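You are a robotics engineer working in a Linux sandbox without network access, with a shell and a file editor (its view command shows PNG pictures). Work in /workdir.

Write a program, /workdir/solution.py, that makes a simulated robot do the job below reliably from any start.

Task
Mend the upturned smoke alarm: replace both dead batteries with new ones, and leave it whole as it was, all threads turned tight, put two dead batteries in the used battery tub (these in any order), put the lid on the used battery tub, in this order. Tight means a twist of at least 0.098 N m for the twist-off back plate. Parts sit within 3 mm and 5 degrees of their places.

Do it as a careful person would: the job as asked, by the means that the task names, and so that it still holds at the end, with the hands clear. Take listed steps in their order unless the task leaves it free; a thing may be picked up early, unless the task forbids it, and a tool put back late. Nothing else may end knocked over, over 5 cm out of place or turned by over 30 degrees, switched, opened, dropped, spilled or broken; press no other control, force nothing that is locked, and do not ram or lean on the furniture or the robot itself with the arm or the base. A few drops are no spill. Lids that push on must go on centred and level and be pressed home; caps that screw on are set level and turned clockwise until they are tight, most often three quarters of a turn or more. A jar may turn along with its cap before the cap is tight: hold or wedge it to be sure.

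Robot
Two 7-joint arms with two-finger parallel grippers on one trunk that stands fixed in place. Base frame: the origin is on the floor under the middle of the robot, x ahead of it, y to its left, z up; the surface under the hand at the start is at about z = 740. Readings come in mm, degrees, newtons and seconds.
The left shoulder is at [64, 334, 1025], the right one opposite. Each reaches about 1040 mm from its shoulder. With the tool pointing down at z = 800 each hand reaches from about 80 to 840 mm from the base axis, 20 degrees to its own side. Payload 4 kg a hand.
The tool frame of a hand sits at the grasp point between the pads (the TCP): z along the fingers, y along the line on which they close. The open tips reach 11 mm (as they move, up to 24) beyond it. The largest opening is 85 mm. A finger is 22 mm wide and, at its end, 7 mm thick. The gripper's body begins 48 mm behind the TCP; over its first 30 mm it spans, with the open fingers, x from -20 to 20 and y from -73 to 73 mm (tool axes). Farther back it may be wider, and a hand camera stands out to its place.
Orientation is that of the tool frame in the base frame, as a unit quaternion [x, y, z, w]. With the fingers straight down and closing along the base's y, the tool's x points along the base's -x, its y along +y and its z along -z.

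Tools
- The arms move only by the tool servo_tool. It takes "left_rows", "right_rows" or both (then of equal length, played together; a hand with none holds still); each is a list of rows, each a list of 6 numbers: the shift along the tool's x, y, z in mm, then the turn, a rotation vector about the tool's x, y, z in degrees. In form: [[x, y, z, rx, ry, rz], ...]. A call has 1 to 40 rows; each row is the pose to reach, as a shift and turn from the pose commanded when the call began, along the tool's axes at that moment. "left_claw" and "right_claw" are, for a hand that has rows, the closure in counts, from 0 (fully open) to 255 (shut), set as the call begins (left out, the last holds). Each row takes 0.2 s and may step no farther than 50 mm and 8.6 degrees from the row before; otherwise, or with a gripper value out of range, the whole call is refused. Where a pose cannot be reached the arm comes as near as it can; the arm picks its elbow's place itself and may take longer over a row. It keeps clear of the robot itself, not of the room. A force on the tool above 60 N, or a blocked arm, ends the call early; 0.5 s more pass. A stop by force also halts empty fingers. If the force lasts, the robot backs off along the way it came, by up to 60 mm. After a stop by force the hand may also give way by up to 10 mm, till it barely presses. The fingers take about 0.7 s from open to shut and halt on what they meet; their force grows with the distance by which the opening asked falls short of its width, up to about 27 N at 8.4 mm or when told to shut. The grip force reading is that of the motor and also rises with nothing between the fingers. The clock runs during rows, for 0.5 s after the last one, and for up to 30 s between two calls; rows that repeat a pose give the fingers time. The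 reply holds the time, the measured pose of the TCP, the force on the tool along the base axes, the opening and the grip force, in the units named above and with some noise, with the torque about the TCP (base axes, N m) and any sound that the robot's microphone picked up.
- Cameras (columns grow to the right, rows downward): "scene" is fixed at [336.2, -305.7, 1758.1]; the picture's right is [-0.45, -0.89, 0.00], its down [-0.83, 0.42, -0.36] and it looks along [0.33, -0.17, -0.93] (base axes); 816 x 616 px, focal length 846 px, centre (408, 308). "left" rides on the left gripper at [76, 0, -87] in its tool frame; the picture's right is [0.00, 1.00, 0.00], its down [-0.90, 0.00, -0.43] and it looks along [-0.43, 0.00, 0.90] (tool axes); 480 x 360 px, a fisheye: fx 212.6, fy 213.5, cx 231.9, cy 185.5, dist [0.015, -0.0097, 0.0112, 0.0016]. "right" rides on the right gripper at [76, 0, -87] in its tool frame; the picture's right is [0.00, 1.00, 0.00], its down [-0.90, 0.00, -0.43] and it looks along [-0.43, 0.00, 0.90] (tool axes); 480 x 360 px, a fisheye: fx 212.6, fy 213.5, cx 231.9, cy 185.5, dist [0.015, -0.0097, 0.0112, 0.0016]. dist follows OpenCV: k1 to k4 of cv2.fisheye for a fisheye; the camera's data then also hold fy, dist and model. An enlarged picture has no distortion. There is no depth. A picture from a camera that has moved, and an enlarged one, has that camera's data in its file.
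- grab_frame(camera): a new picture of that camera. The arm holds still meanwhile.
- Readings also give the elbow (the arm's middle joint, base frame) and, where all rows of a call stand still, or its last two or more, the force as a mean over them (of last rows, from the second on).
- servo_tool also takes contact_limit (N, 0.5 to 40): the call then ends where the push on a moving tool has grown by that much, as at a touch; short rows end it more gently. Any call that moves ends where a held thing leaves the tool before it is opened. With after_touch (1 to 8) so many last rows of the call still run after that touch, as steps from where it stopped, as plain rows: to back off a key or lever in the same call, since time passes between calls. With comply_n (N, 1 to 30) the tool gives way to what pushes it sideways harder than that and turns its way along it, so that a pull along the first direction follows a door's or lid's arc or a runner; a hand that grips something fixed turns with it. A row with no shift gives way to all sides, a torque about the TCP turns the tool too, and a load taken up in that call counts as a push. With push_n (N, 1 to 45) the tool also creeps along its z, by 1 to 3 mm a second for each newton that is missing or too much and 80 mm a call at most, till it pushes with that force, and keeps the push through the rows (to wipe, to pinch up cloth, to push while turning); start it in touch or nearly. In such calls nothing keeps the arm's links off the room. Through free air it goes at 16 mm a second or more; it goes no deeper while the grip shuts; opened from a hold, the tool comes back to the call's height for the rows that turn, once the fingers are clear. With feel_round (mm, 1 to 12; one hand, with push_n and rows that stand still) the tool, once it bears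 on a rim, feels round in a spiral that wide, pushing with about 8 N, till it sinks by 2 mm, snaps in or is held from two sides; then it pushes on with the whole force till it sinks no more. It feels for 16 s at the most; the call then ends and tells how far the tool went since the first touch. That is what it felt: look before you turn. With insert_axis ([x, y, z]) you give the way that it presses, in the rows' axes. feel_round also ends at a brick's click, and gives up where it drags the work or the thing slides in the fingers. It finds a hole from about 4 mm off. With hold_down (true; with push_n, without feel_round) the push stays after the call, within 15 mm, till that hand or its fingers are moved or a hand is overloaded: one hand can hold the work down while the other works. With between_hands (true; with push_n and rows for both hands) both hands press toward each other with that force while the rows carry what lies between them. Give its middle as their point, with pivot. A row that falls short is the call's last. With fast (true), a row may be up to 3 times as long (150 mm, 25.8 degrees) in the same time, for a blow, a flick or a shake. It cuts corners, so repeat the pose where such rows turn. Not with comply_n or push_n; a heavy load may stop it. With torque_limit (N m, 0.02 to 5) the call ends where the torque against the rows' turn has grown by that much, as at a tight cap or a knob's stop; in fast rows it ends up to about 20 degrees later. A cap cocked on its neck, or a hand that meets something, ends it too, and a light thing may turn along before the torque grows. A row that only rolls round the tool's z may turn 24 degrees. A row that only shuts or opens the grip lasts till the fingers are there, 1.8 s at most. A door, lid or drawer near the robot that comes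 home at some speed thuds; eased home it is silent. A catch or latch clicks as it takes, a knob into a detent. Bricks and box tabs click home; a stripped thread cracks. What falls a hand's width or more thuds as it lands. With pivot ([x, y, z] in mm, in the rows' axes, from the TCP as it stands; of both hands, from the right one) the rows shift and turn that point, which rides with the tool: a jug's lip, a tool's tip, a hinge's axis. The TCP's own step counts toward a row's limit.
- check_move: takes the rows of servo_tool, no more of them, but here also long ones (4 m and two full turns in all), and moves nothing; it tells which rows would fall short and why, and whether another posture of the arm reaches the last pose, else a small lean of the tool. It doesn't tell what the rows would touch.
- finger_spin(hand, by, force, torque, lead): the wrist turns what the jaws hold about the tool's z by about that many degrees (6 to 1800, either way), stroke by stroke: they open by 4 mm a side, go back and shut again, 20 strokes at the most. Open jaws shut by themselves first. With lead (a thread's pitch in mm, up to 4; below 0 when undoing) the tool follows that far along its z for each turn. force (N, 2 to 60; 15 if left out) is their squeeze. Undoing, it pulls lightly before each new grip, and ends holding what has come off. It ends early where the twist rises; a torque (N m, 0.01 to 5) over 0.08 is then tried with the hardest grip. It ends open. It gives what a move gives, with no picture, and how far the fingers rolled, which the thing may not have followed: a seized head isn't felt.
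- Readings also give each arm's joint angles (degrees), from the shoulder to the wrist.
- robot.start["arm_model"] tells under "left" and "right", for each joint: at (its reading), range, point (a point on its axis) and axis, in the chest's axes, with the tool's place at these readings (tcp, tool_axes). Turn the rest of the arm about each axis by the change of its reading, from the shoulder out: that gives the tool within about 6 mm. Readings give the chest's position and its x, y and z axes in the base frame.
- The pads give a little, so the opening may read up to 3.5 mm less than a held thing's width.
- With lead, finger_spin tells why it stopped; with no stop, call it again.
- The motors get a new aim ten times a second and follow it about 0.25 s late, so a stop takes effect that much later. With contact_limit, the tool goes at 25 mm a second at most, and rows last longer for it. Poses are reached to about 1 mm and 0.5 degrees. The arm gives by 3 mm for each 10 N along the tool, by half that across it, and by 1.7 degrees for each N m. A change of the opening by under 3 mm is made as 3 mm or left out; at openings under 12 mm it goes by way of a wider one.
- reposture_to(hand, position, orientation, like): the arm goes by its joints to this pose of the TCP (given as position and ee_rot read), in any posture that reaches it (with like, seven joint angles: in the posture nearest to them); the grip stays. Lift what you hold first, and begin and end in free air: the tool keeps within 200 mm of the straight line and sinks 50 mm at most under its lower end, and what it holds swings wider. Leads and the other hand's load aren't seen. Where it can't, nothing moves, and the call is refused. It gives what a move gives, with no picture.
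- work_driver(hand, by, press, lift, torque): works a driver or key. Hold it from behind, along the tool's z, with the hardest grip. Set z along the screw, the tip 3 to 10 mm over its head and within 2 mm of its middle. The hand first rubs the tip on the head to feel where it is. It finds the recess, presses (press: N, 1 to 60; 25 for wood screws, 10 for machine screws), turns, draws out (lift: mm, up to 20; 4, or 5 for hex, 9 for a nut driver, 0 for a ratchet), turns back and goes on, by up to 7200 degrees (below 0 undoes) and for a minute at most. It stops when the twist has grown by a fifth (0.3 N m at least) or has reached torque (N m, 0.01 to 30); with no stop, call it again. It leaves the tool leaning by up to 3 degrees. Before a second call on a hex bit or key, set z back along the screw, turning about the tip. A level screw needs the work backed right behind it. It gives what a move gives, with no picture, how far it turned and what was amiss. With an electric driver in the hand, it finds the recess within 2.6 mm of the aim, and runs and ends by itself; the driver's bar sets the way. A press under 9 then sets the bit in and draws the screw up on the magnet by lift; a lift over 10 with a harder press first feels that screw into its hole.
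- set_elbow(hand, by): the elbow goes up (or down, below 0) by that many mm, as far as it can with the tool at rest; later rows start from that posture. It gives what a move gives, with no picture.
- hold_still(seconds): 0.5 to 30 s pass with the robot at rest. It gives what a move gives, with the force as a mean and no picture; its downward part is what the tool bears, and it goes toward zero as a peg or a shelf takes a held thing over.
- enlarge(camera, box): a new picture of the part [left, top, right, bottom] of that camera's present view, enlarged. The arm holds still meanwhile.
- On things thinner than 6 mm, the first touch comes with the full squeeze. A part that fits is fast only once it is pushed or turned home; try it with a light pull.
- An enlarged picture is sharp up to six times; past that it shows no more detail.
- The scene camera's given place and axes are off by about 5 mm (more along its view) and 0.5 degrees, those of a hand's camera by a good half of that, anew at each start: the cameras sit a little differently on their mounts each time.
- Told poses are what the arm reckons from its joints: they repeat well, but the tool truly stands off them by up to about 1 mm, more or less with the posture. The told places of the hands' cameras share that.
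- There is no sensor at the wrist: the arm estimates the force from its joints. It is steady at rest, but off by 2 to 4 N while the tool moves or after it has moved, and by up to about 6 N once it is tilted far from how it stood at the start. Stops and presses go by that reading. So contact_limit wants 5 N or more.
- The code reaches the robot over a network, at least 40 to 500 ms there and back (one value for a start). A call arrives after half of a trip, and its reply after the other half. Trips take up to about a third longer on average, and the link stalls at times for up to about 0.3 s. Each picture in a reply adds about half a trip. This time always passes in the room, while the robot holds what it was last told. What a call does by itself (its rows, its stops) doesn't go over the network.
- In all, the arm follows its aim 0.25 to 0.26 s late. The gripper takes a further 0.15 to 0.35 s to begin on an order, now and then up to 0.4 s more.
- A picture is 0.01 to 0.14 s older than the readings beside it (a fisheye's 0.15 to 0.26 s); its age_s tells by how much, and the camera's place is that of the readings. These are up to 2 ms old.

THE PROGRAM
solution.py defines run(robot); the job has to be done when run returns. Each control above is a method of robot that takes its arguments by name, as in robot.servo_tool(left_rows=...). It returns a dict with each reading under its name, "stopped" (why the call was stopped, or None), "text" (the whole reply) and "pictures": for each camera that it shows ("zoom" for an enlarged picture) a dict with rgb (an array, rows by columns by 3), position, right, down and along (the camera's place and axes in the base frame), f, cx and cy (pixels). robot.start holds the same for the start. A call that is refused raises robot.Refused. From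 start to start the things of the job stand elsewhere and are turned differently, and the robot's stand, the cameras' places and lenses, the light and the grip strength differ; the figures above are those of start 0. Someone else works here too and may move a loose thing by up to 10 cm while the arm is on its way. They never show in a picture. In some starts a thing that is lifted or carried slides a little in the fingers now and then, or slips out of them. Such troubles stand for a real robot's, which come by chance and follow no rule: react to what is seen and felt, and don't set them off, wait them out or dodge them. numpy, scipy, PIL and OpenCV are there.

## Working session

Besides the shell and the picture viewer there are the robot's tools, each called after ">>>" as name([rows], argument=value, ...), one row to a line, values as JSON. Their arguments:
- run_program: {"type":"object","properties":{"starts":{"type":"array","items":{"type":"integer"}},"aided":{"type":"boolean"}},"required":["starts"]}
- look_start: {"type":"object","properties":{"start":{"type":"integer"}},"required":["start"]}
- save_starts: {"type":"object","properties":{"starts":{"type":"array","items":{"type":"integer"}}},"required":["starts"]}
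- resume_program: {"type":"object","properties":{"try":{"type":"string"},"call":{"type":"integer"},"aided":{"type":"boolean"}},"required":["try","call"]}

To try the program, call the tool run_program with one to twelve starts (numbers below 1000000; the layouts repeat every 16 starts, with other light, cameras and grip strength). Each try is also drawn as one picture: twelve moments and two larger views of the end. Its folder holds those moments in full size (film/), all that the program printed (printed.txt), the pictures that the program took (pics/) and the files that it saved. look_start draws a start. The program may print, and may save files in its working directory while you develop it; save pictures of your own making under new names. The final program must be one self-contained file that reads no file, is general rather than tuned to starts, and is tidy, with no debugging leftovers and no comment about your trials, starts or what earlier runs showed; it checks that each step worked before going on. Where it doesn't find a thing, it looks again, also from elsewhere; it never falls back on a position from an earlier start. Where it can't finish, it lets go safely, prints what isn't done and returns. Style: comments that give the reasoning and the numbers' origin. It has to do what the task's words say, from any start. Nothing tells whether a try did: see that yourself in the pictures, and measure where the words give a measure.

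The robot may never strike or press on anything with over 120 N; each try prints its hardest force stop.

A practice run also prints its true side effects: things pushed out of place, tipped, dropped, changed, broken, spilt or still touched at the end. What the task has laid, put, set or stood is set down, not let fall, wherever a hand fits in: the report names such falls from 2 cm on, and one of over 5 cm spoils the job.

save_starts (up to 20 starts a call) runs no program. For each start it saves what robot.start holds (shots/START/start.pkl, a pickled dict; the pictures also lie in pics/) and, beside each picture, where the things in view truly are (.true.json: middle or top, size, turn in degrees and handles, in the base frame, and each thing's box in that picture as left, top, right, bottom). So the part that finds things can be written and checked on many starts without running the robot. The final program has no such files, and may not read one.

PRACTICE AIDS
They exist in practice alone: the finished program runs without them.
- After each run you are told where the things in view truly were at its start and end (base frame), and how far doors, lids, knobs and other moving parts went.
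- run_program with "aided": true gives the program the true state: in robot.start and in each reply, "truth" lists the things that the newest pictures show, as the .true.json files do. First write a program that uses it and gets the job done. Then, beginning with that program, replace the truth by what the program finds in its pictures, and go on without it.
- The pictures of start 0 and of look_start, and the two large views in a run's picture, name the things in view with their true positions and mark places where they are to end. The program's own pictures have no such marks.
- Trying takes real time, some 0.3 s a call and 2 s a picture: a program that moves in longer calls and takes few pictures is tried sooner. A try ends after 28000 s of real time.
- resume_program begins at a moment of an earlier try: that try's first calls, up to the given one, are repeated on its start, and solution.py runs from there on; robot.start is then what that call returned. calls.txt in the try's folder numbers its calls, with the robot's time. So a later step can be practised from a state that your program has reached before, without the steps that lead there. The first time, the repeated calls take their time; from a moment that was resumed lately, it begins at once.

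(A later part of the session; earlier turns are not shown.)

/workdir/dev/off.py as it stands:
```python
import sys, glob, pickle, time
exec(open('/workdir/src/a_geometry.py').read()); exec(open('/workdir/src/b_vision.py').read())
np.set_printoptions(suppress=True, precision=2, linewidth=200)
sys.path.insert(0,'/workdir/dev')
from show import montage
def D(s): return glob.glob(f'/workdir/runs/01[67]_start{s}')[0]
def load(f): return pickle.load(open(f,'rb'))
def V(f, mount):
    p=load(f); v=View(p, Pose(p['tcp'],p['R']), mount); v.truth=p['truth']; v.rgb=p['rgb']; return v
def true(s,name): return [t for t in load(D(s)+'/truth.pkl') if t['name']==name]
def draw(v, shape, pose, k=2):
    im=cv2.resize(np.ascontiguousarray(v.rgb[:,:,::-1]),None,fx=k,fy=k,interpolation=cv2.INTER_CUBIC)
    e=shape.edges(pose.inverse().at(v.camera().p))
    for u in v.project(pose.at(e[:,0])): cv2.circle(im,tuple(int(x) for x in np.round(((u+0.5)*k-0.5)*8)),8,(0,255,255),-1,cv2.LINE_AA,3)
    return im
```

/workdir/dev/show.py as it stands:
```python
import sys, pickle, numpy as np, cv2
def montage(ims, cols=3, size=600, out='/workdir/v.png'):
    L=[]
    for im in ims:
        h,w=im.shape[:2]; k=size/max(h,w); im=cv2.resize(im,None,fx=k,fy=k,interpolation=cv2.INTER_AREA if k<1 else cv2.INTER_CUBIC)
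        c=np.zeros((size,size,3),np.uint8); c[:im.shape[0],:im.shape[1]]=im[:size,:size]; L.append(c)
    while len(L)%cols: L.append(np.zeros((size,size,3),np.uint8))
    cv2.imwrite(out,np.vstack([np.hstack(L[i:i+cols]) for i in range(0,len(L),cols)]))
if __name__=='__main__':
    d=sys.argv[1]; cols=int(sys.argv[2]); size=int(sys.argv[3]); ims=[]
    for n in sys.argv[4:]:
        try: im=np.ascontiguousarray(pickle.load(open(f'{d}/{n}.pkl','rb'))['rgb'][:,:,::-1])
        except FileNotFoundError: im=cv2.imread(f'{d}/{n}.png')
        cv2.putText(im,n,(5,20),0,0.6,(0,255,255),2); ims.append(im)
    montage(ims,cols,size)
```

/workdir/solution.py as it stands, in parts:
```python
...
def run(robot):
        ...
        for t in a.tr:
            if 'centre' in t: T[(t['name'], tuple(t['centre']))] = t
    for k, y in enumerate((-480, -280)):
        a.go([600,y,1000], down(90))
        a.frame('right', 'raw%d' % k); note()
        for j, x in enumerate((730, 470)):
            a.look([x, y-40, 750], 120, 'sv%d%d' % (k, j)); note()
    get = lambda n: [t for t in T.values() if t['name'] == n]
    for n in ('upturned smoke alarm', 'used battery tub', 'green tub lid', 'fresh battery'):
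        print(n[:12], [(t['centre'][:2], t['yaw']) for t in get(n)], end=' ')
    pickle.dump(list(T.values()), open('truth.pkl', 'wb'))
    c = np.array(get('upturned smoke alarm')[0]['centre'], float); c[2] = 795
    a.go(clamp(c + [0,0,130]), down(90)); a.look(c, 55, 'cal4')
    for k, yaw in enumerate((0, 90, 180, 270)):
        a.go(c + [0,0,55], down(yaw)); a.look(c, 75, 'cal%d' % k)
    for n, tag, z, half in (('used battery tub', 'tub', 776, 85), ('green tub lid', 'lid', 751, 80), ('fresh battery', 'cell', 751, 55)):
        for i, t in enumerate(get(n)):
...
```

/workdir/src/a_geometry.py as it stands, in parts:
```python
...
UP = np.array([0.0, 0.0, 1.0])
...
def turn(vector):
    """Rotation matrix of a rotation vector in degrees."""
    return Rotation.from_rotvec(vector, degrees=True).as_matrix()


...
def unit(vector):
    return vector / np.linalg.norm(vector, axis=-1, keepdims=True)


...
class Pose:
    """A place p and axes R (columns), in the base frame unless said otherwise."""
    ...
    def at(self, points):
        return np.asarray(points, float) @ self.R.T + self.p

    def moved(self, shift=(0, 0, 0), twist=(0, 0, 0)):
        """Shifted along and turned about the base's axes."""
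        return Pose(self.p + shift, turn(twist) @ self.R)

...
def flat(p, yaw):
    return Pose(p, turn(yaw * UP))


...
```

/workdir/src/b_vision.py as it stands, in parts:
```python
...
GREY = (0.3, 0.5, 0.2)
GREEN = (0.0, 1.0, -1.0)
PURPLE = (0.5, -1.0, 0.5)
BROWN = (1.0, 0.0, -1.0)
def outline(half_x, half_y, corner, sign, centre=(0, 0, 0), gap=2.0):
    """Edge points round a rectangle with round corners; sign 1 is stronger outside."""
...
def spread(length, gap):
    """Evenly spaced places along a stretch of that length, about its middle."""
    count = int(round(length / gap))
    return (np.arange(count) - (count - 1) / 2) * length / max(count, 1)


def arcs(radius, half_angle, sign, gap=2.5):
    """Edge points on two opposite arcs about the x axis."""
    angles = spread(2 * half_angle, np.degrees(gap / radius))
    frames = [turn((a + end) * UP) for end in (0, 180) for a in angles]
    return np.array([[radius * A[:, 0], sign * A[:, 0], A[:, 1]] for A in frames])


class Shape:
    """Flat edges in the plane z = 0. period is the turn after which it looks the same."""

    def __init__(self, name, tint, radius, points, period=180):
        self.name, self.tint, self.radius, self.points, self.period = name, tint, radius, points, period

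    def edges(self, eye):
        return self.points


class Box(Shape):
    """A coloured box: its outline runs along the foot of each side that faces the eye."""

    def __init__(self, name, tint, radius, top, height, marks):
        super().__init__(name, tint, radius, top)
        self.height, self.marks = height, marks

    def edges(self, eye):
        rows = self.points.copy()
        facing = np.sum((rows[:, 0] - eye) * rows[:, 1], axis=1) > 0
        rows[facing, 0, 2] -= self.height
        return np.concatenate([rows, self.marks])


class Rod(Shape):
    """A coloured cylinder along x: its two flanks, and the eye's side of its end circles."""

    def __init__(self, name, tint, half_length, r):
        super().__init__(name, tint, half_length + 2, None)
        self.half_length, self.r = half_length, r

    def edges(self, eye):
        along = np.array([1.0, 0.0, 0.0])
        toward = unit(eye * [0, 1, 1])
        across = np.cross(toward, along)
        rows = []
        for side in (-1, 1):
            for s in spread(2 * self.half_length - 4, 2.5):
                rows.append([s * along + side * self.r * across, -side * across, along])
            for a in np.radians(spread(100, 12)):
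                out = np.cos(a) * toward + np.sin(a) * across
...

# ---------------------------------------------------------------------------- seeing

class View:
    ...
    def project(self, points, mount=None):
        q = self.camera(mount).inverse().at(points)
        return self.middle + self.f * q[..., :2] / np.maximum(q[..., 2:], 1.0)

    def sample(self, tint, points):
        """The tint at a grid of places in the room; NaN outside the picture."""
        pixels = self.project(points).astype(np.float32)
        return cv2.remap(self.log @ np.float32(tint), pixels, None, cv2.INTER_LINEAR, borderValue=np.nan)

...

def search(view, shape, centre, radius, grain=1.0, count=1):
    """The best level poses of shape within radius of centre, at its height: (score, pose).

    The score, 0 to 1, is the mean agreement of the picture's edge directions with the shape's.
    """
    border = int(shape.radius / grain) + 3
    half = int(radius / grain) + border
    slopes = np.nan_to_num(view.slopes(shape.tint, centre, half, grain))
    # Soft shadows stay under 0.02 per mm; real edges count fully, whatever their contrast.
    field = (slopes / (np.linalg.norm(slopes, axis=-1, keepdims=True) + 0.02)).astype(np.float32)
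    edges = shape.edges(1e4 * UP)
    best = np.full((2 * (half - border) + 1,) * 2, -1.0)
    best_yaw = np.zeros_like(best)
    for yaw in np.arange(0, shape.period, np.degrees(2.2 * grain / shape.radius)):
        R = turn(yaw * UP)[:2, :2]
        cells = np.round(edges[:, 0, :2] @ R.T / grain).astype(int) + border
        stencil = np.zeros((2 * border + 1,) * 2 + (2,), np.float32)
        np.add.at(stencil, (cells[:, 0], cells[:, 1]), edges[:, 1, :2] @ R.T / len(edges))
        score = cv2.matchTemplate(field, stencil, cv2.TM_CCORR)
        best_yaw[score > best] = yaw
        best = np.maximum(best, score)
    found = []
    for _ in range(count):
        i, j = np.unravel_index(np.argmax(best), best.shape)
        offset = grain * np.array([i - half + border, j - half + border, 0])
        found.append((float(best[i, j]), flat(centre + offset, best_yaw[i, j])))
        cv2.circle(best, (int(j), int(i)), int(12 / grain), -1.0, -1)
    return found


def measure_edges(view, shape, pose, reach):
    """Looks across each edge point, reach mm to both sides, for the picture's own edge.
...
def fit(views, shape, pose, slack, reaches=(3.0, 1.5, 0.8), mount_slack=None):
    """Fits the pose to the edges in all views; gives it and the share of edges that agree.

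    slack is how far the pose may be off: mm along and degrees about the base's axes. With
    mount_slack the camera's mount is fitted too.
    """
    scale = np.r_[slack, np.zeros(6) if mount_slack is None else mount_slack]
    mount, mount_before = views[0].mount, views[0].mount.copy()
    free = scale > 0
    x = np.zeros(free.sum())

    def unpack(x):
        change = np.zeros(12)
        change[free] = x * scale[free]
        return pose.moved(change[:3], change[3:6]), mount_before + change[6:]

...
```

```bash
cd /workdir; cut -c1-260 runs/015_start0/printed.txt; echo; grep -v "^    left\|^     \[" runs/009_start0/printed.txt | cut -c1-200 | sed -n 8,36p; echo; grep -h "heard" -r runs/01[0-5]*/printed.txt | cut -c1-260 | head -5
```

```text
go       t 328.8 p [ 692.8 -232.9  860.5] yaw 89.8 e [-0.2  0.1  0.5] [-0.3  0.3 -0.2] F [-0.2 -2.7  0.1] T [0.24, -0.02, 0.1] op 79.6 0.0  
go       t 330.3 p [ 782.4 -217.   839.3] yaw 90.8 e [-0.6  0.  -0.7] [-0.1  0.5 -0.2] F [-0.1 -1.3 -1. ] T [0.07, 0.09, 0.03] op 71.6 0.2  
go       t 331.4 p [ 784.1 -216.4  785.3] yaw 91.0 e [-0.1  0.6  0.3] [-0.1  0.3 -0. ] F [-2.  -0.4  0.2] T [-0.01, -0.21, 0.23] op 71.6 0.1  
go       t 333.2 p [ 784.6 -216.6  762.1] yaw 90.8 e [-0.6  0.4 -0.4] [-0.1  0.4 -0.2] F [-1.4 -1.6 -1.8] T [0.23, -0.07, -0.15] op 71.6 0.2  
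grip255  t 334.9 p [ 784.5 -216.2  762.5] yaw 90.9 e [-0.7  0.8  0. ] [-0.1  0.4 -0.1] F [-1.3 -1.7 -1.8] T [0.27, -0.03, -0.13] op 58.0 25.9  
     [('green', [785.0, -216.0, 746.0], -90.0, 0)]
go       t 336.2 p [ 780.  -216.6  839.9] yaw 90.8 e [ 0.   0.4 -0.1] [-0.1  0.3 -0.2] F [-2.3  0.6 -1.2] T [-0.03, -0.28, 0.03] op 57.6 26.6  
go       t 337.8 p [ 691.7 -233.1  840.6] yaw 91.8 e [-0.6 -0.1  0.6] [ 0.1 -0.1 -0.2] F [-0.9 -1.7 -0.8] T [0.29, 0.03, 0.04] op 57.6 26.4  
     [('used ', [692.0, -233.0, 758.0], 92.0, 0), ('green', [692.0, -233.0, 820.0], -88.0, 0)]
go       t 338.9 p [ 691.4 -232.6  805.9] yaw 91.8 e [-0.9  0.4 -0.1] [ 0.1 -0.1 -0.2] F [ 0.  -0.4 -0.2] T [0.02, 0.31, -0.05] op 57.6 26.5  
     [('used ', [692.0, -233.0, 758.0], 92.0, 0), ('green', [691.0, -233.0, 785.0], -88.0, 0)]
press    t 339.9 p [ 691.7 -232.6  804.1] yaw 91.8 e [-0.6  0.4  0.1] [ 0.1 -0.1 -0.2] F [-0.1 -0.4  0.2] T [0.2, 0.15, 0.04] op 57.6 26.9  
press    t 340.8 p [ 691.5 -232.4  802.2] yaw 91.8 e [-0.8  0.6  0.2] [ 0.1 -0.1 -0.2] F [-0.4 -0.2  0.4] T [0.14, 0.02, -0.07] op 57.6 26.0  
press    t 341.6 p [ 691.5 -232.4  799.9] yaw 91.8 e [-0.8  0.6 -0.1] [ 0.1 -0.1 -0.2] F [ 0.4 -0.1  0.4] T [0.09, 0.0, -0.02] op 57.6 26.4  
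press    t 342.4 p [ 691.4 -232.4  797.6] yaw 91.8 e [-0.9  0.6 -0.4] [ 0.1 -0.1 -0.2] F [ 0.6 -0.3  0.2] T [0.07, 0.13, -0.13] op 57.6 26.6  
press    t 343.2 p [ 691.5 -232.4  796.5] yaw 91.8 e [-0.8  0.6  0.5] [ 0.1 -0.1 -0.2] F [ 0.6 -0.2  0.4] T [0.07, 0.24, -0.1] op 57.6 26.5  
press    t 344.2 p [ 691.8 -232.5  795.4] yaw 91.8 e [-0.5  0.5  1.4] [ 0.   0.  -0.2] F [ 0.5 -0.1  1.8] T [0.05, 0.12, -0.06] op 57.6 27.0  
press    t 345.0 p [ 692.1 -232.5  795.2] yaw 91.8 e [-0.2  0.5  3.2] [ 0.  -0.2 -0.2] F [-0.1 -0.2  5.1] T [0.03, 0.17, -0.07] op 57.6 26.3  
press    t 345.8 p [ 692.4 -232.6  794.9] yaw 91.9 e [0.1 0.4 4.9] [ 0.  -0.2 -0.1] F [-0.6  0.7  7.6] T [-0.01, 0.21, -0.04] op 57.6 26.6  
press    t 346.6 p [ 692.6 -232.7  794.7] yaw 91.9 e [0.3 0.3 6.7] [ 0.1 -0.2 -0.1] F [-1.9  0.4 10.6] T [0.03, 0.24, -0.05] op 57.6 26.5  
press    t 347.4 p [ 692.2 -232.6  794.1] yaw 91.8 e [-0.1  0.4  8.1] [ 0.  -0.2 -0.2] F [-1.3  0.  10.3] T [-0.04, 0.27, 0.02] op 57.6 26.5  ['heard: snap']
     [('used ', [692.0, -233.0, 758.0], 92.0, 0), ('green', [692.0, -233.0, 773.0], -88.0, 0)]
go       t 348.4 p [ 691.7 -232.3  793.9] yaw 91.8 e [-0.6  0.7 -0.2] [ 0.   0.  -0.2] F [0.  0.2 0.6] T [0.08, 0.17, 0.08] op 57.6 26.6  
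grip40   t 349.6 p [ 691.9 -232.3  793.9] yaw 92.3 e [-0.4  0.7 -0.2] [-0.  -0.   0.3] F [0.1 0.8 0. ] T [0.09, 0.21, 0.11] op 72.0 0.1  
go       t 350.7 p [ 691.2 -233.1  860. ] yaw 90.3 e [-0.8 -0.1  0. ] [ 0.1 -0.1  0.3] F [-0.6 -0.2 -0.9] T [-0.04, 0.02, -0.25] op 71.6 0.0  
     [('used ', [692.0, -233.0, 758.0], 92.0, 0), ('green', [692.0, -233.0, 773.0], -88.0, 0)]

[41.2, 67.3, -17.4, 67.3, -25.4, -15.5, 39.2] [354.9, 79.0, 1189.1]
go       t 27.7 p [ 648.  -359.3  812.4] yaw 130.2 e [-0.61 -0.23  0.25] [0.1 0.  0.1] F [-2.6  2.   2.9] T [0.04, 0.0, 0.12] op 0.0 18.3  
go       t 29.5 p [ 655.7 -367.3  806.6] yaw 130.2 e [ 0.29 -0.16  0.54] [ 0.1 -0.   0.1] F [-4.6  4.1  4.5] T [-0.12, 0.01, 0.29] op 0.0 17.7 STOP (left hand): the force on the tool changed by as muc
   in 2.1789186242420864
press    t 31.1 p [ 656.1 -367.6  806.3] yaw 130.3 e [ 0.37 -0.08  0.53] [0.1 0.  0.2] F [-10.7  12.8   9. ] T [-0.07, 0.03, 0.29] op 0.0 16.7  
go       t 32.5 p [ 687.1 -420.5  819.6] yaw 89.8 e [-1.31 -0.2   0.15] [-0.   0.1 -0.2] F [-1.2 -0.5  0.4] T [-0.12, -0.16, 0.07] op 18.4 0.1  
go       t 34.3 p [ 687.2 -420.3  804.4] yaw 89.9 e [-0.4   0.    0.43] [-0.1 -0.  -0.1] F [ 0.4 -0.3  0.6] T [0.0, -0.05, -0.03] op 18.0 0.1  
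   depth 3.0926927868820275
grip255  t 35.5 p [ 687.1 -420.1  804.4] yaw 89.9 e [-0.5   0.2   0.43] [-0.1 -0.  -0.1] F [ 0.7 -0.2  0. ] T [-0.03, 0.08, 0.02] op 14.4 26.7  
pull     t 36.5 p [ 687.1 -420.2  804.4] yaw 89.8 e [-0.5   0.1  -1.57] [-0.1 -0.2 -0.2] F [ 2.5  0.5 -2. ] T [-0.03, 0.06, 0.05] op 14.0 27.1  
pull     t 37.5 p [ 686.8 -420.   805.9] yaw 89.9 e [-0.8   0.3  -2.07] [-0.1 -0.  -0.1] F [ 1.1 -0.5 -3.3] T [0.02, 0.14, 0.09] op 14.0 27.0  
pull     t 39.3 p [ 687.2 -420.4  810.2] yaw 89.9 e [-0.4  -0.1   0.23] [ 0.1 -0.  -0.1] F [-0.3  1.7  1.2] T [0.22, 0.07, 0.14] op 14.0 26.9  ['heard: pop']
go       t 41.5 p [ 686.9 -420.4  825.1] yaw 89.9 e [-0.7  -0.1   0.13] [-0.1 -0.  -0.1] F [-1.   0.  -0.3] T [-0.02, -0.01, 0.0] op 14.0 27.3  
go       t 42.4 p [ 684.7 -419.8  860.3] yaw 89.8 e [-0.8  0.2  0.3] [-0.1  0.2 -0.2] F [ 0.  -0.3 -0.3] T [0.24, 0.15, 0.0] op 14.0 27.4  
go       t 44.1 p [ 633.5 -342.6  824.4] yaw 130.2 e [ 1.64 -3.38 -2.75] [0.1 0.  0.1] F [-2.1  0.6  1.9] T [0.01, -0.01, 0.17] op 0.0 17.9  
go       t 48.3 p [ 378.5   96.6 1036.7] yaw 130.2 e [ 2.5 -3.4 -3.3] [ 0.1 -0.2  0.1] F [-2.9 -0.9  1.3] T [0.16, -0.5, 0.1] op 0.0 17.4  
   TRUE {'name': 'dead battery', 'centre': [685.0, -421.0, 838.0], 'size': [50.0, 14.0, 14.0], 'yaw': -90.0, 'tilt': 3, 'foot_top_z': [831.0, 846.0]}
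   TRUE {'name': 'dead battery', 'centre': [715.0, -421.0, 783.0], 'size': [50.0, 14.0, 14.0], 'yaw': -89.0, 'tilt': 0, 'foot_top_z': [776.0, 790.0]}
   TRUE {'name': 'upturned smoke alarm', 'centre': [701.0, -420.0, 771.0], 'size': [100.0, 100.0, 47.0], 'yaw': -89.0, 'tilt': 0, 'foot_top_z': [748.0, 795.0]}
go       t 50.1 p [ 693.2 -233.2  859.4] yaw 91.7 e [ 0.2 -0.2 -0.6] [-0.5  0.2 -0.3] F [-0.6 -0.7 -1. ] T [0.08, 0.01, -0.01] op 14.0 26.6  
go       t 51.3 p [ 693.3 -233.5  809.9] yaw 91.8 e [ 0.3 -0.5 -0.1] [-0.2  0.1 -0.2] F [-0.8 -1.2 -1.4] T [0.0, 0.16, 0.13] op 14.0 26.3  
go       t 54.4 p [ 692.9 -233.   772.3] yaw 91.8 e [-0.1  0.   0. ] [-0.3  0.2 -0.2] F [ 0.8 -0.4  1.8] T [0.07, 0.16, 0.12] op 14.0 26.6 STOP  (right hand): the force on the tool changed by as much 
grip207  t 55.7 p [ 692.7 -233.   772.2] yaw 91.8 e [-0.3  0.  -0.1] [-0.3  0.2 -0.2] F [ 0.5 -0.4  1.2] T [0.06, 0.13, 0.11] op 14.0 3.9  
   TRUE {'name': 'dead battery', 'centre': [693.0, -235.0, 751.0], 'size': [50.0, 14.0, 14.0], 'yaw': -88.0, 'tilt': 3, 'foot_top_z': [744.0, 759.0]}
   TRUE {'name': 'dead battery', 'centre': [715.0, -421.0, 783.0], 'size': [50.0, 14.0, 14.0], 'yaw': -89.0, 'tilt': 0, 'foot_top_z': [776.0, 790.0]}
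   TRUE {'name': 'used battery tub', 'top': [693.0, -233.0, 744.0], 'size': [82.0, 44.0], 'yaw': 92.0}
   TRUE {'name': 'used battery tub', 'centre': [693.0, -233.0, 758.0], 'size': [90.0, 52.0, 36.0], 'yaw': 92.0, 'tilt': 0, 'foot_top_z': [740.0, 776.0]}
   TRUE {'name': 'green tub lid', 'centre': [786.0, -217.0, 745.0], 'size': [96.0, 58.0, 11.0], 'yaw': -89.0, 'tilt': 0, 'foot_top_z': [740.0, 751.0]}
go       t 57.3 p [ 693.  -233.7  819.9] yaw 91.8 e [ 0.  -0.7 -0.1] [-0.2  0.1 -0.2] F [-1.4 -0.1 -1.4] T [-0.04, -0.04, -0.07] op 16.8 0.0  

in       t 123.8 p [ 685.9 -420.8  803.8] yaw 90.6 e [-0.4 -0.3  6.3] [0.2 0.  0.1] F [-3.4 -1.1  9. ] T [0.2, 0.2, -0.14] op 14.0 26.4  ['heard: snap']
in       t 157.6 p [ 714.6 -421.   804.3] yaw 90.5 e [-0.05 -0.5   8.82] [ 0.1  0.  -0. ] F [-4.6 -0.4 11.7] T [0.27, 0.2, -0.03] op 14.0 27.2  ['heard: snap']
press    t 347.4 p [ 692.2 -232.6  794.1] yaw 91.8 e [-0.1  0.4  8.1] [ 0.  -0.2 -0.2] F [-1.3  0.  10.3] T [-0.04, 0.27, 0.02] op 57.6 26.5  ['heard: snap']
```

```bash
cd /workdir; cp src/b_vision.py dev/b_vision_old.py; python3 - <<'E'
s=open('src/b_vision.py').read()
a=s.index('class Shape:'); b=s.index('# ---------------------------------------------------------------------------- seeing')
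s=s[:a]+'''class Shape:
    """A thing's edges, with x along its length. It looks alike after a half turn.

    rest is the height of its origin over what it lies on; radius bounds it. faint is a plain
    outline for searching a thing that may show lighter or darker than its ground.
    """

    def __init__(self, name, tint, radius, rest, points, faint=None):
        self.name, self.tint, self.radius, self.rest = name, tint, radius, rest
        self.points, self.faint = points, faint

    def edges(self, eye):
        return self.points


class Box(Shape):
    """A coloured box: its outline runs along the foot of each side that faces the eye."""

    def __init__(self, name, tint, radius, height, top, marks):
        super().__init__(name, tint, radius, height, top)
        self.marks = marks

    def edges(self, eye):
        rows = self.points.copy()
        facing = np.sum((rows[:, 0] - eye) * rows[:, 1], axis=1) > 0
        rows[facing, 0, 2] -= self.rest
        return np.concatenate([rows, self.marks])


class Cell(Shape):
    """An AA cell's sleeve, 49 by 13.8 mm: its two flanks, and the eye's side of its end circles."""

    HALF, R = 24.5, 6.9

    def __init__(self, name, tint):
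        super().__init__(name, tint, 27, 7.0, None)

    def edges(self, eye):
        along = np.array([1.0, 0.0, 0.0])
        toward = unit(eye * [0, 1, 1])
        across = np.cross(toward, along)
        rows = []
        for side in (-1, 1):
            for s in spread(2 * self.HALF - 4, 2.5):
                rows.append([s * along + side * self.R * across, -side * across, along])
            for a in np.radians(spread(100, 12)):
                out = np.cos(a) * toward + np.sin(a) * across
                rows.append([side * self.HALF * along + (self.R - 0.3) * out,
                             -side * along, np.cross(along, out)])
        return np.array(rows)


# The sizes below are those of the things, measured in pictures rectified to their planes.
# Back plate, z = 0 on its top face: middle hole, two oval holes, two bayonet slots.
PLATE = Shape("back plate", GREY, 47, 4.0, np.concatenate([
    outline(10.8, 10.8, 10.8, 1, gap=1.5),
    outline(4.3, 2.1, 2.1, 1, (27.45, 0, 0), 1.5), outline(4.3, 2.1, 2.1, 1, (-27.45, 0, 0), 1.5),
    arcs(39.1, 18, -1), arcs(44.2, 18, 1)]))
# The open alarm, z = 0 on its deck: two red and two dark squares by the bays, and the rim's top.
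RIM = Shape("alarm", GREY, 52, 51.0, outline(50.0, 50.0, 50.0, -1, (0, 0, 4.0), 5.0))
DECK = Shape("open alarm", GREY, 52, 51.0, np.concatenate([RIM.points] + [
    outline(3.9, 4.4, 0, 1, (x, y, 0), 1.5) for x in (-32.0, 32.0) for y in (-14.5, 14.5)]))
# The clear tub, z = 0 on its rim, which shows as a bright band.
TUB = Shape("tub", GREY, 52, 36.0, np.concatenate([
    outline(44.55, 25.65, 9.0, -1), outline(42.15, 23.15, 6.5, 1, gap=4.0)]),
    faint=outline(43.5, 24.5, 7.5, 1))
# The lid, z = 0 on its top, with the white label.
LID = Box("lid", GREEN, 56, 11.0, outline(48.0, 29.0, 2.7, -1, gap=3.0), outline(29.8, 10.05, 0, 1, gap=3.0))
NEW_CELL = Cell("new battery", PURPLE)
DEAD_CELL = Cell("dead battery", BROWN)


'''+s[b:]
a=s.index('def search('); b=s.index('    best = np.full(')
s=s[:a]+'''def doubled(vectors):
    """Level vectors with their angle doubled, so that opposite ones become equal."""
    x, y = vectors[..., 0], vectors[..., 1]
    return np.stack([x * x - y * y, 2 * x * y], axis=-1)


def search(view, shape, centre, radius, grain=1.0, count=1):
    """The best level poses of shape within radius of centre, at its height: (score, pose).

    The score, 0 to 1, is the mean agreement of the picture's edge directions with the shape's.
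    """
    border = int(shape.radius / grain) + 3
    half = int(radius / grain) + border
    slopes = np.nan_to_num(view.slopes(shape.tint, centre, half, grain))
    if shape.faint is None:  # soft shadows stay under 0.02 per mm; real edges count fully
        edges, code, floor = shape.edges(1e4 * UP), np.asarray, 0.02
    else:
        edges, code, floor = shape.faint, doubled, 0.005 ** 2
        slopes = cv2.GaussianBlur(doubled(slopes), (0, 0), 1.5 / grain)
    field = (slopes / (np.linalg.norm(slopes, axis=-1, keepdims=True) + floor)).astype(np.float32)
'''+s[b:]
s=s.replace("edges[:, 1, :2] @ R.T / len(edges))","code(edges[:, 1, :2] @ R.T) / len(edges))")
s=s.replace("return pose.moved(change[:3], change[3:6]), mount_before + change[6:]","return pose * Pose(change[:3], turn(change[3:6])), mount_before + change[6:]")
s=s.replace("mm along and degrees about the base's axes","mm along and degrees about its own axes")
open('src/b_vision.py','w').write(s)
E
cat > /tmp/t1.py <<'E'
exec(open('dev/off.py').read())
m=np.zeros(6); ims=[]
for f,c in [('009_start0/empty90',[700,-420,791]),('009_start0/empty180',[700,-420,791]),('009_start0/empty270',[700,-420,791]),('009_start0/held0',[700,-420,791]),('010_start0/one0',[700,-420,791]),('010_start0/freshover1',[700,-420,791])]:
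    v=V(f'runs/{f}.pkl',m); t=time.time()
    sc,p=search(v,DECK,np.array(c,float),20)[0]; p2,q=fit([v],DECK,p,[3,3,0,0,0,3]); p3,q3=fit([v],DECK,p,[3,3,5,0,0,3])
    print(f,round(sc,2),p2.p,round(p2.yaw,1),round(q,2),'|',p3.p,round(q3,2),round(time.time()-t,2)); ims.append(draw(v,DECK,p3))
montage(ims,3,560)
E
python3 /tmp/t1.py
```

```text
Traceback (most recent call last):
  File "/tmp/t1.py", line 5, in <module>
    sc,p=search(v,DECK,np.array(c,float),20)[0]; p2,q=fit([v],DECK,p,[3,3,0,0,0,3]); p3,q3=fit([v],DECK,p,[3,3,5,0,0,3])
         ~~~~~~^^^^^^^^^^^^^^^^^^^^^^^^^^^^^
  File "<string>", line 174, in search
AttributeError: 'Shape' object has no attribute 'period'
```

View /workdir/v.png

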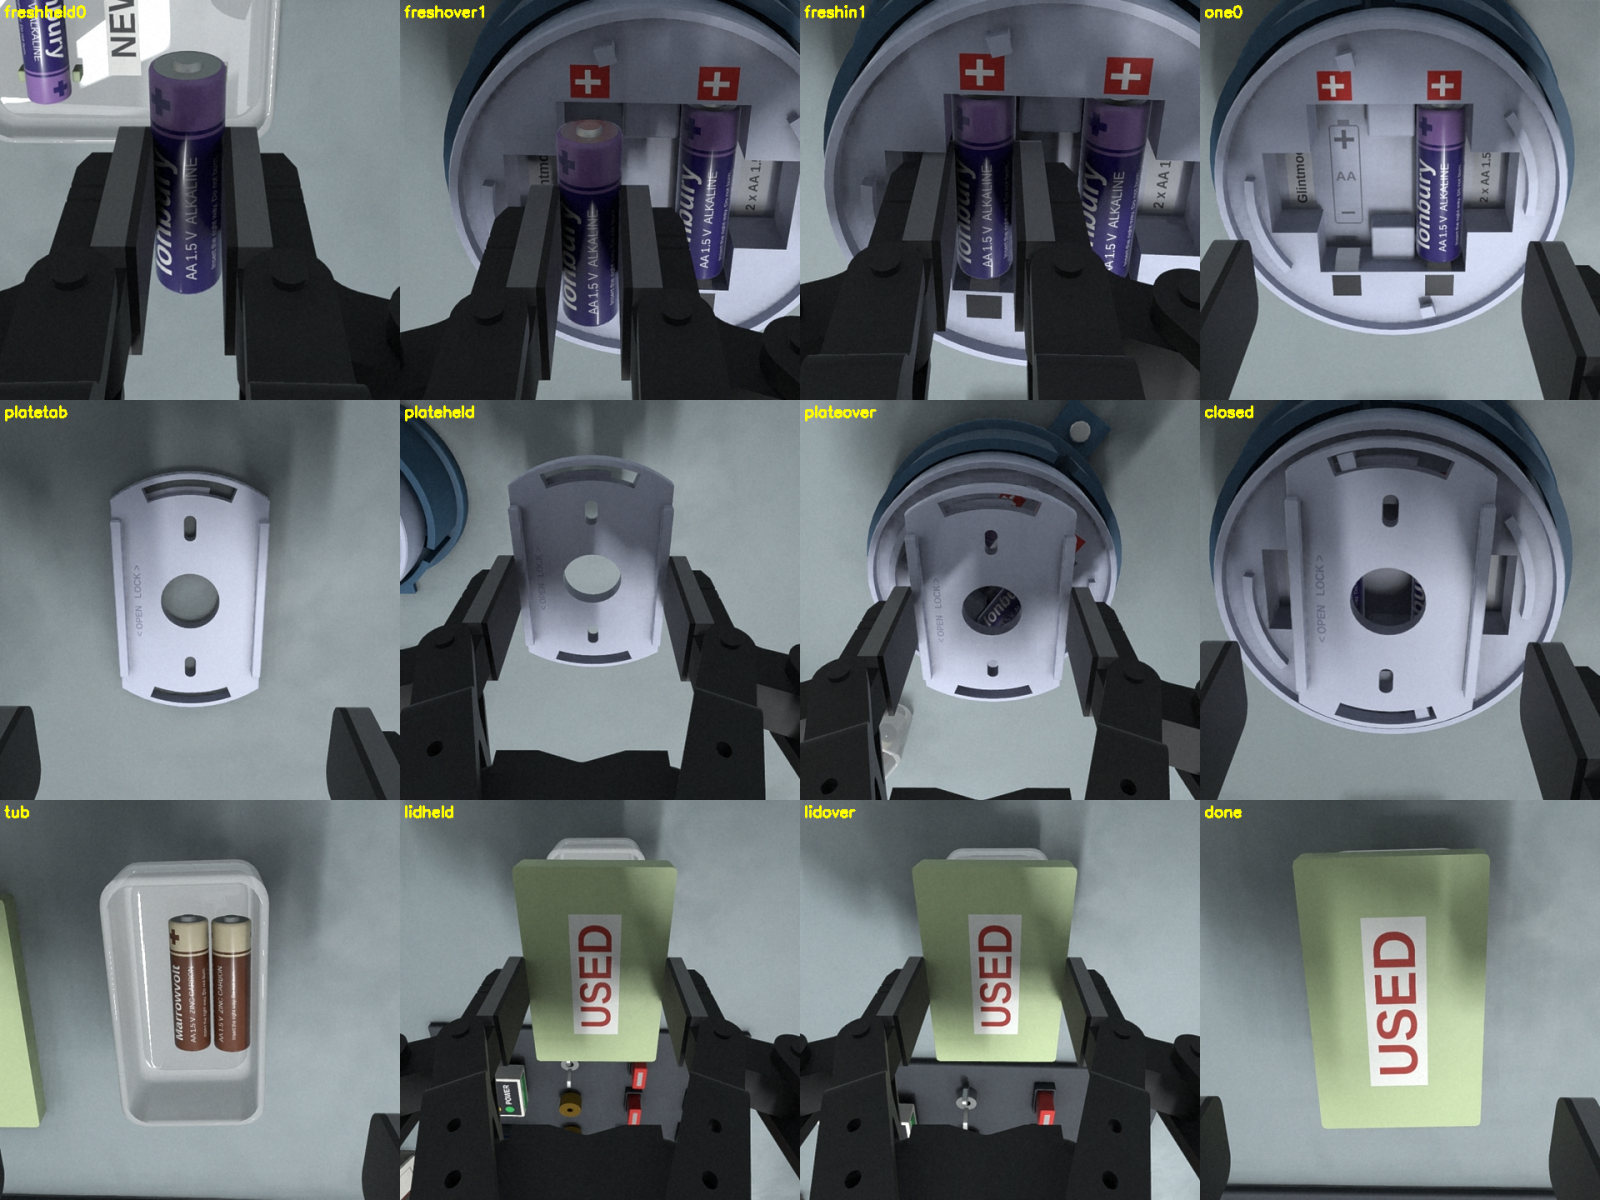

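```bash
cd /workdir; sed -i 's/np.arange(0, shape.period,/np.arange(0, 180,/' src/b_vision.py; python3 /tmp/t1.py
```

```text
009_start0/empty90 0.43 [ 705.19 -422.25  791.  ] 90.5 0.72 | [ 705.18 -422.52  791.67] 0.78 0.31
009_start0/empty180 0.48 [ 703.57 -416.17  791.  ] 90.4 0.68 | [ 704.02 -416.15  792.2 ] 0.73 0.37
009_start0/empty270 0.52 [ 697.28 -416.11  791.  ] 90.4 0.77 | [ 697.27 -415.99  791.81] 0.76 0.27
009_start0/held0 0.42 [ 704.19 -423.18  791.  ] 90.5 0.69 | [ 704.17 -423.03  790.37] 0.7 0.26
010_start0/one0 0.44 [ 703.79 -422.58  791.  ] 90.6 0.7 | [ 703.77 -422.69  791.56] 0.73 0.27
010_start0/freshover1 0.3 [ 703.28 -422.79  791.  ] 90.6 0.57 | [ 703.24 -422.68  790.68] 0.55 0.24
```

View /workdir/v.png

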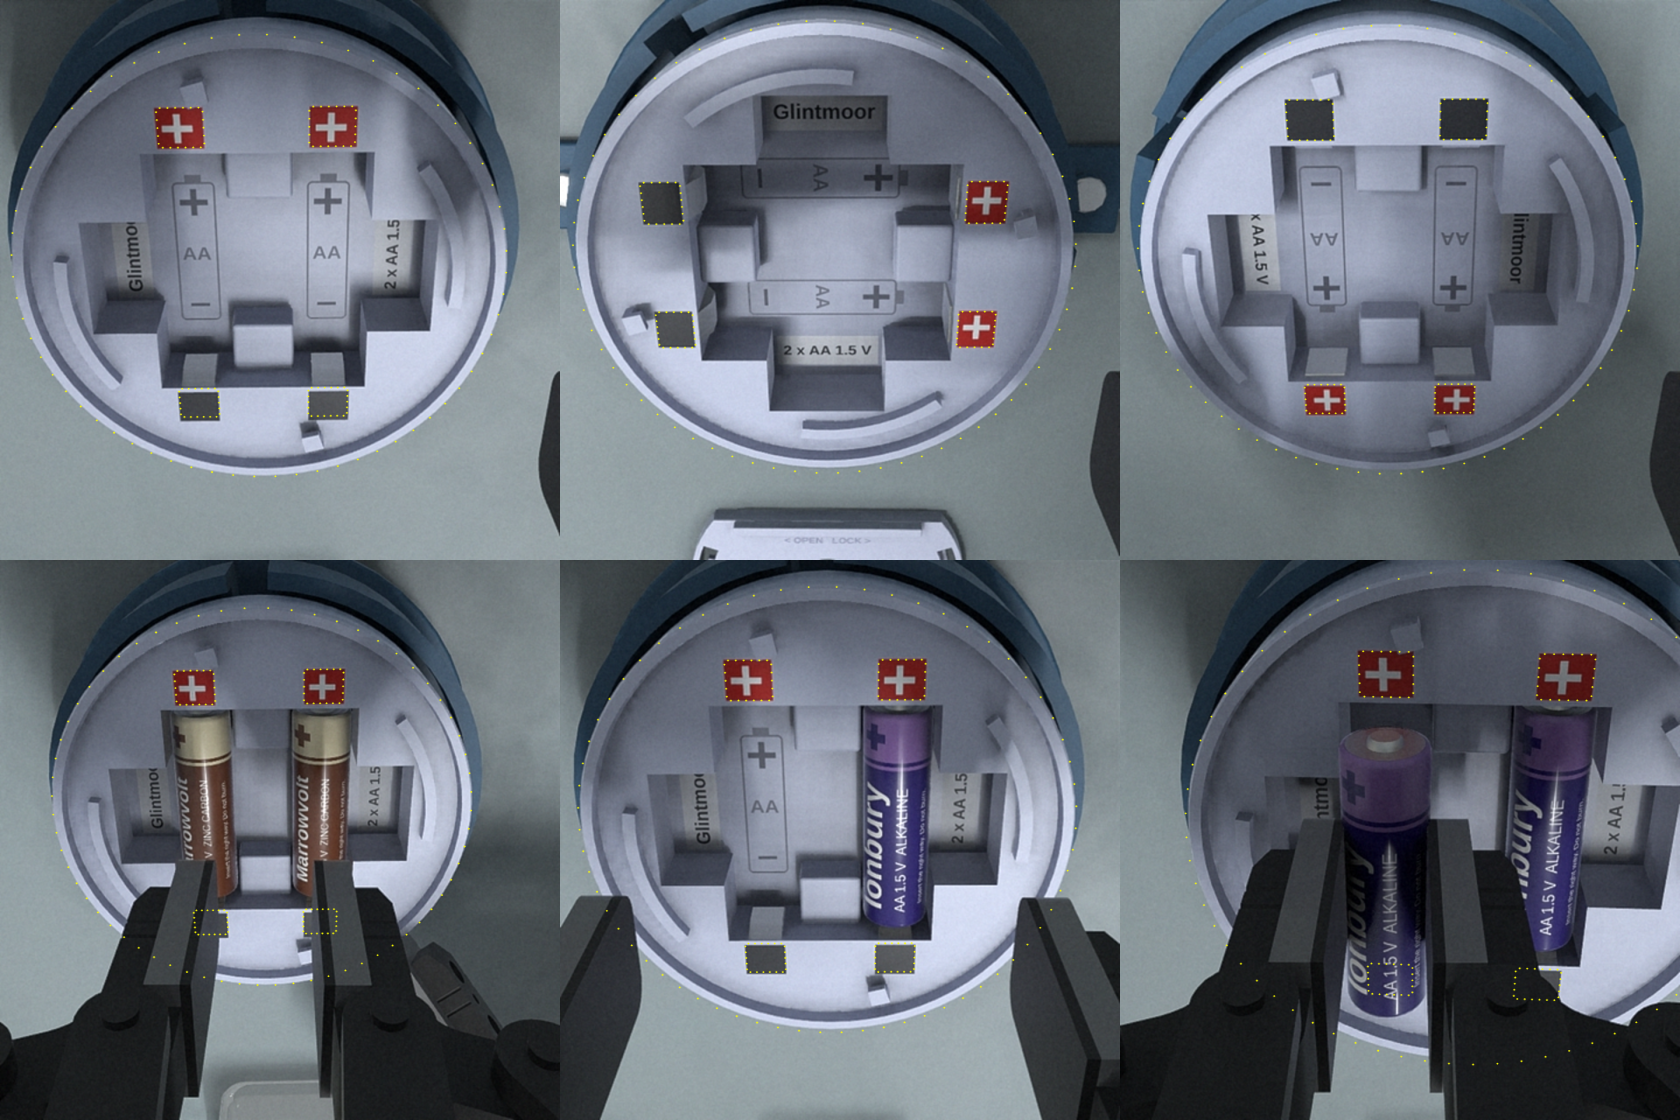

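```bash
cd /workdir; cat > /tmp/t2.py <<'E'
exec(open('dev/off.py').read())
m=np.zeros(6)
vs=[V(f'runs/009_start0/empty{a}.pkl',m) for a in (90,180,270)]
def sq(a,b,x0,y0): return Shape('s',GREY,42,0,np.concatenate([outline(a,b,0,1,(x,y,0),1.0) for x in (-x0,x0) for y in (-y0,y0)]))
S=sq(3.9,4.4,32,14.5)
hits=[search(v,S,np.array([700,-420,791.]),20)[0] for v in vs]; print([round(h[0],2) for h in hits])
c=(hits[0][1].p+hits[2][1].p)/2; m[:3]=vs[0].tool.R.T@(c-hits[0][1].p)
p,q=fit(vs,S,flat(c,90.5),[3,3,0,0,0,3],reaches=(3,3,1.5,.8),mount_slack=[3,3,3,.4,.4,.4]); print(p.p,p.yaw,q,m)
for v in vs:
    pts,pix,ac,tr=measure_edges(v,S,p,1.0); r=np.sum((pix-v.project(p.at(pts)))*ac,axis=1)
    n=S.points[:,1]; s=np.sign(np.sum((v.project(p.at(pts+0.1*n))-v.project(p.at(pts)))*ac,axis=1)); r*=s
    print([round(float(np.median(r[(np.abs(n[:,a])>.9)&(n[:,a]*pts[:,a]*sg>0)])),2) for a in (0,1) for sg in (1,-1)])
for r in (49.5,49.75,50,50.25):
    R=Shape('r',GREY,52,0,outline(r,r,r,-1,(0,0,0),3.0))
    p2,q=fit(vs,R,p.moved([0,0,3]),[3,3,3,0,0,0]); print(r,p2.p-p.p,round(q,2))
for r in (47,47.5,48):
    R=Shape('r',GREY,52,0,outline(r,r,r,1,(0,0,0),3.0))
    p2,q=fit(vs,R,p.moved([0,0,3]),[3,3,3,0,0,0],reaches=(1.5,.8)); print(r,p2.p-p.p,round(q,2))
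for f,z in (('013_start0/closed',795),('011_start0/platetab',744)):
    v=V(f'runs/{f}.pkl',m); sc,g=search(v,PLATE,np.r_[v.tool.p[:2],z],20)[0]; p3,q=fit([v],PLATE,g,[3,3,3,0,0,3]); print(f,sc,p3.p,p3.yaw,q)
pickle.dump(m,open('/tmp/m0.pkl','wb'))
E
python3 /tmp/t2.py
```

```text
[0.74, 0.86, 0.89]
[ 701.15 -419.25  791.  ] 90.552239238264 0.8276028633117676 [-3.62  4.3   2.22  0.23  0.02 -0.04]
[0.13, -0.04, 0.09, 0.01]
[-0.09, 0.04, -0.19, 0.14]
[-0.11, 0.08, -0.11, 0.11]
49.5 [ 0.03 -0.1   2.69] 0.61
49.75 [ 0.01 -0.12  2.22] 0.67
50 [ 0.06 -0.17  1.84] 0.67
50.25 [ 0.07 -0.16  1.37] 0.67
47 [-0.09 -0.2   2.89] 0.8
47.5 [0.05 0.02 2.56] 0.86
48 [0.17 0.38 1.88] 0.56
013_start0/closed 0.9017645120620728 [ 700.41 -417.74  793.43] 88.45113118154048 0.9972639083862305
011_start0/platetab 0.9133819341659546 [ 560.21 -418.35  741.59] 89.9006546719261 0.9989165663719177
```

```bash
cd /workdir; cat > /tmp/t3.py <<'E'
exec(open('dev/off.py').read())
M=load('/tmp/M.pkl'); m0=load('/tmp/m0.pkl')
def patch(v,p,x0,x1,y0,y1,z=0):
    g=np.stack(np.broadcast_arrays(np.arange(x0,x1,.5)[:,None],np.arange(y0,y1,.5)[None],float(z)),-1)
    return np.array([np.nanmedian(v.sample(t,p.at(g))) for t in ((1,-1,0),(0,-1,1),GREY)])
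for s in range(32,48):
    m=M[s]; ov=[V(D(s)+f'/sv{k}.pkl',m) for k in ('00','01','10','11')]
    L=np.median([np.median(v.log.reshape(-1,3),0) for v in ov],0); L2=np.concatenate([v.log.reshape(-1,3) for v in ov]); T=np.array([np.median(L2[:,0]-L2[:,1]),np.median(L2[:,2]-L2[:,1]),0])
    t=true(s,'green tub lid')[0]; lid=patch(V(D(s)+'/lid00.pkl',m),flat(t['centre'][:2]+[751],t['yaw']),-40,40,14,26)-T
    t=true(s,'fresh battery')[0]; v=V(D(s)+'/cell00.pkl',m); p=flat(t['centre'],t['yaw']); body=patch(v,p,-20,5,-4,4,6)-T; band=patch(v,p,14,22,-4,4,6)-T
    t=true(s,'upturned smoke alarm')[0]; v=V(D(s)+'/cal1.pkl',m); p=flat(t['centre'][:2]+[794],t['yaw']); wh=patch(v,p,12,22,-15,15)-T; ins=patch(v,p,-5,5,8.5,10,-5)-T
    t=true(s,'used battery tub')[0]; tub=patch(V(D(s)+'/tub00.pkl',m),flat(t['centre'][:2]+[744],t['yaw']),-30,30,-15,15)-T
    print(s,T[:2],'lid',lid,'body',body,'band',band,'white',wh,'tub',tub)
v=V('runs/009_start0/held0.pkl',m0); p=flat([701,-419.5,791],-89.5); T=patch(v,flat([780,-420,740],0),-10,10,-10,10); T[2]=0; print(T)
print('dead',patch(v,p,-5,5,11,18,-2)-T,'tan',patch(v,p,14,22,11,18,-2)-T,'red',patch(v,p,28.5,30,11,18)-T,'deck',patch(v,p,28,36,-6,6)-T,'cradle',patch(v,p,54,57,5,15,-15)-T)
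E
python3 /tmp/t3.py
```

```text
Traceback (most recent call last):
  File "/tmp/t3.py", line 9, in <module>
    t=true(s,'green tub lid')[0]; lid=patch(V(D(s)+'/lid00.pkl',m),flat(t['centre'][:2]+[751],t['yaw']),-40,40,14,26)-T
                                      ~~~~~^^^^^^^^^^^^^^^^^^^^^^^^^^^^^^^^^^^^^^^^^^^^^^^^^^^^^^^^^^^^^^^^^^^^^^^^^^
  File "/tmp/t3.py", line 5, in patch
    return np.array([np.nanmedian(v.sample(t,p.at(g))) for t in ((1,-1,0),(0,-1,1),GREY)])
                                  ~~~~~~~~^^^^^^^^^^^
  File "<string>", line 141, in sample
  File "<string>", line 136, in project
  File "<string>", line 133, in camera
ValueError: setting an array element with a sequence. The requested array has an inhomogeneous shape after 1 dimensions. The detected shape was (3,) + inhomogeneous part.
```

```bash
cd /workdir; python3 -c "
import pickle; M=pickle.load(open('/tmp/M.pkl','rb')); print(M[32])"; sed -i 's/m=M\[s\];/m=M[s][0];/' /tmp/t3.py; python3 /tmp/t3.py
```

```text
(array([ 1.73949891, -2.36467522, -1.06879756,  0.06742081, -0.51530819,
       -0.03110369]), array([ 700.41762404, -418.23169354,  795.        ]), array([[ 0.0020645 , -0.99999787,  0.        ],
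       [ 0.99999787,  0.0020645 ,  0.        ],
       [ 0.        ,  0.        ,  1.        ]]))
32 [-0.08  0.01] lid [-0.03 -0.26  4.46] body [0.09 0.41 3.75] band [0.23 0.33 4.22] white [0.03 0.07 4.9 ] tub [ 0.04 -0.01  5.01]
33 [-0.09  0.  ] lid [-0.03 -0.26  4.58] body [0.11 0.49 3.82] band [0.25 0.36 4.46] white [0.03 0.07 5.16] tub [ 0.04 -0.01  5.16]
34 [-0.09 -0.01] lid [-0.04 -0.25  4.53] body [0.1  0.48 3.69] band [0.25 0.37 4.31] white [0.03 0.08 5.02] tub [ 0.03 -0.01  4.98]
35 [-0.04 -0.01] lid [-0.04 -0.26  4.54] body [0.12 0.55 3.64] band [0.21 0.32 4.21] white [0.03 0.07 5.01] tub [ 0.04 -0.01  5.1 ]
36 [-0.13  0.06] lid [-0.02 -0.27  4.81] body [0.1  0.43 3.92] band [0.22 0.33 4.32] white [0.04 0.06 5.16] tub [ 0.05 -0.02  5.22]
37 [-0.04  0.  ] lid [-0.04 -0.26  4.52] body [0.09 0.41 3.85] band [0.23 0.34 4.25] white [0.03 0.08 4.99] tub [ 0.04 -0.01  5.11]
38 [ 0.   -0.04] lid [-0.02 -0.26  4.64] body [0.12 0.48 3.77] band [0.23 0.34 4.2 ] white [0.04 0.07 4.97] tub [ 0.04 -0.01  5.05]
39 [-0.09  0.02] lid [-0.03 -0.27  4.51] body [0.09 0.43 3.75] band [0.22 0.33 4.18] white [0.04 0.07 5.06] tub [ 0.04 -0.01  4.95]
40 [-0.05  0.01] lid [-0.03 -0.26  4.64] body [0.1  0.46 3.94] band [0.25 0.35 4.52] white [0.04 0.07 5.1 ] tub [ 0.04 -0.01  5.13]
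41 [-0.05  0.01] lid [-0.03 -0.28  4.63] body [0.11 0.47 3.92] band [0.26 0.37 4.52] white [0.04 0.07 5.06] tub [ 0.04 -0.01  5.1 ]
42 [-0.05 -0.01] lid [-0.03 -0.26  4.5 ] body [0.09 0.39 3.74] band [0.21 0.32 4.18] white [0.03 0.07 5.02] tub [ 0.04 -0.01  4.88]
43 [-0.04 -0.02] lid [-0.03 -0.25  4.44] body [0.1  0.44 3.92] band [0.22 0.33 4.25] white [0.04 0.08 4.95] tub [ 0.04 -0.01  5.15]
44 [-0.16  0.1 ] lid [-0.03 -0.26  4.46] body [0.1  0.48 3.66] band [0.24 0.34 4.24] white [0.03 0.08 4.98] tub [ 0.04 -0.01  4.94]
45 [ 0.05 -0.02] lid [-0.03 -0.26  4.72] body [0.11 0.43 3.84] band [0.23 0.33 4.3 ] white [0.03 0.07 5.13] tub [ 0.04 -0.01  5.04]
46 [-0.1   0.06] lid [-0.03 -0.26  4.65] body [0.11 0.49 4.04] band [0.26 0.36 4.62] white [0.04 0.07 5.27] tub [ 0.05 -0.02  5.26]
47 [-0.04 -0.05] lid [-0.04 -0.26  4.47] body [0.09 0.37 3.93] band [0.22 0.34 4.27] white [0.03 0.08 4.99] tub [ 0.03 -0.01  4.98]
[-0.08  0.02  0.  ]
dead [ 0.33 -0.11  4.44] tan [ 0.11 -0.16  5.03] red [0.99 0.02 4.19] deck [0.03 0.1  4.79] cradle [-0.13  0.14  4.17]
```

```bash
cd /workdir; cat > /tmp/t4.py <<'E'
exec(open('dev/off.py').read())
M=load('/tmp/M.pkl'); m0=load('/tmp/m0.pkl')
def rough(v,p,y):
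    g=np.stack(np.broadcast_arrays(np.arange(-19,19,.3)[:,None],np.arange(y-1.2,y+1.21,.3)[None],0.),-1)
    a=v.sample(GREY,p.at(g)).mean(1); return float(np.std(gaussian_filter1d(a,1)-gaussian_filter1d(a,8)))
for s in range(32,48,2):
    m,c,R=M[s]; o=[]
    for k in (1,3,4):
        v=V(D(s)+f'/cal{k}.pkl',m); p,q=fit([v],PLATE,Pose(c,R),[3,3,0,0,0,3])
        o.append(np.round([rough(v,p,y)*1000 for y in (-20,-19,-18,-17,18)]).astype(int))
    print(s,round(p.yaw),*o)
E
python3 /tmp/t4.py
```

```text
32 90 [25 26 16  8  6] [24 26 16  7  5] [21 26 16  8  3]
34 90 [23 25 16  8  6] [23 25 15  6  4] [21 24 14  5  2]
36 89 [23 27 17  9  5] [22 26 16  7  4] [20 24 16  7  2]
38 90 [23 25 15  8  5] [21 24 14  5  4] [20 23 15  6  2]
40 90 [20 22 14  7  5] [20 22 13  6  4] [17 21 14  6  2]
42 90 [21 23 15  7  5] [20 22 13  6  4] [18 21 14  5  2]
44 90 [25 26 15  6  5] [27 27 15  4  4] [24 27 16  5  2]
46 90 [26 29 18  8  5] [27 29 17  6  4] [21 27 18  8  2]
```

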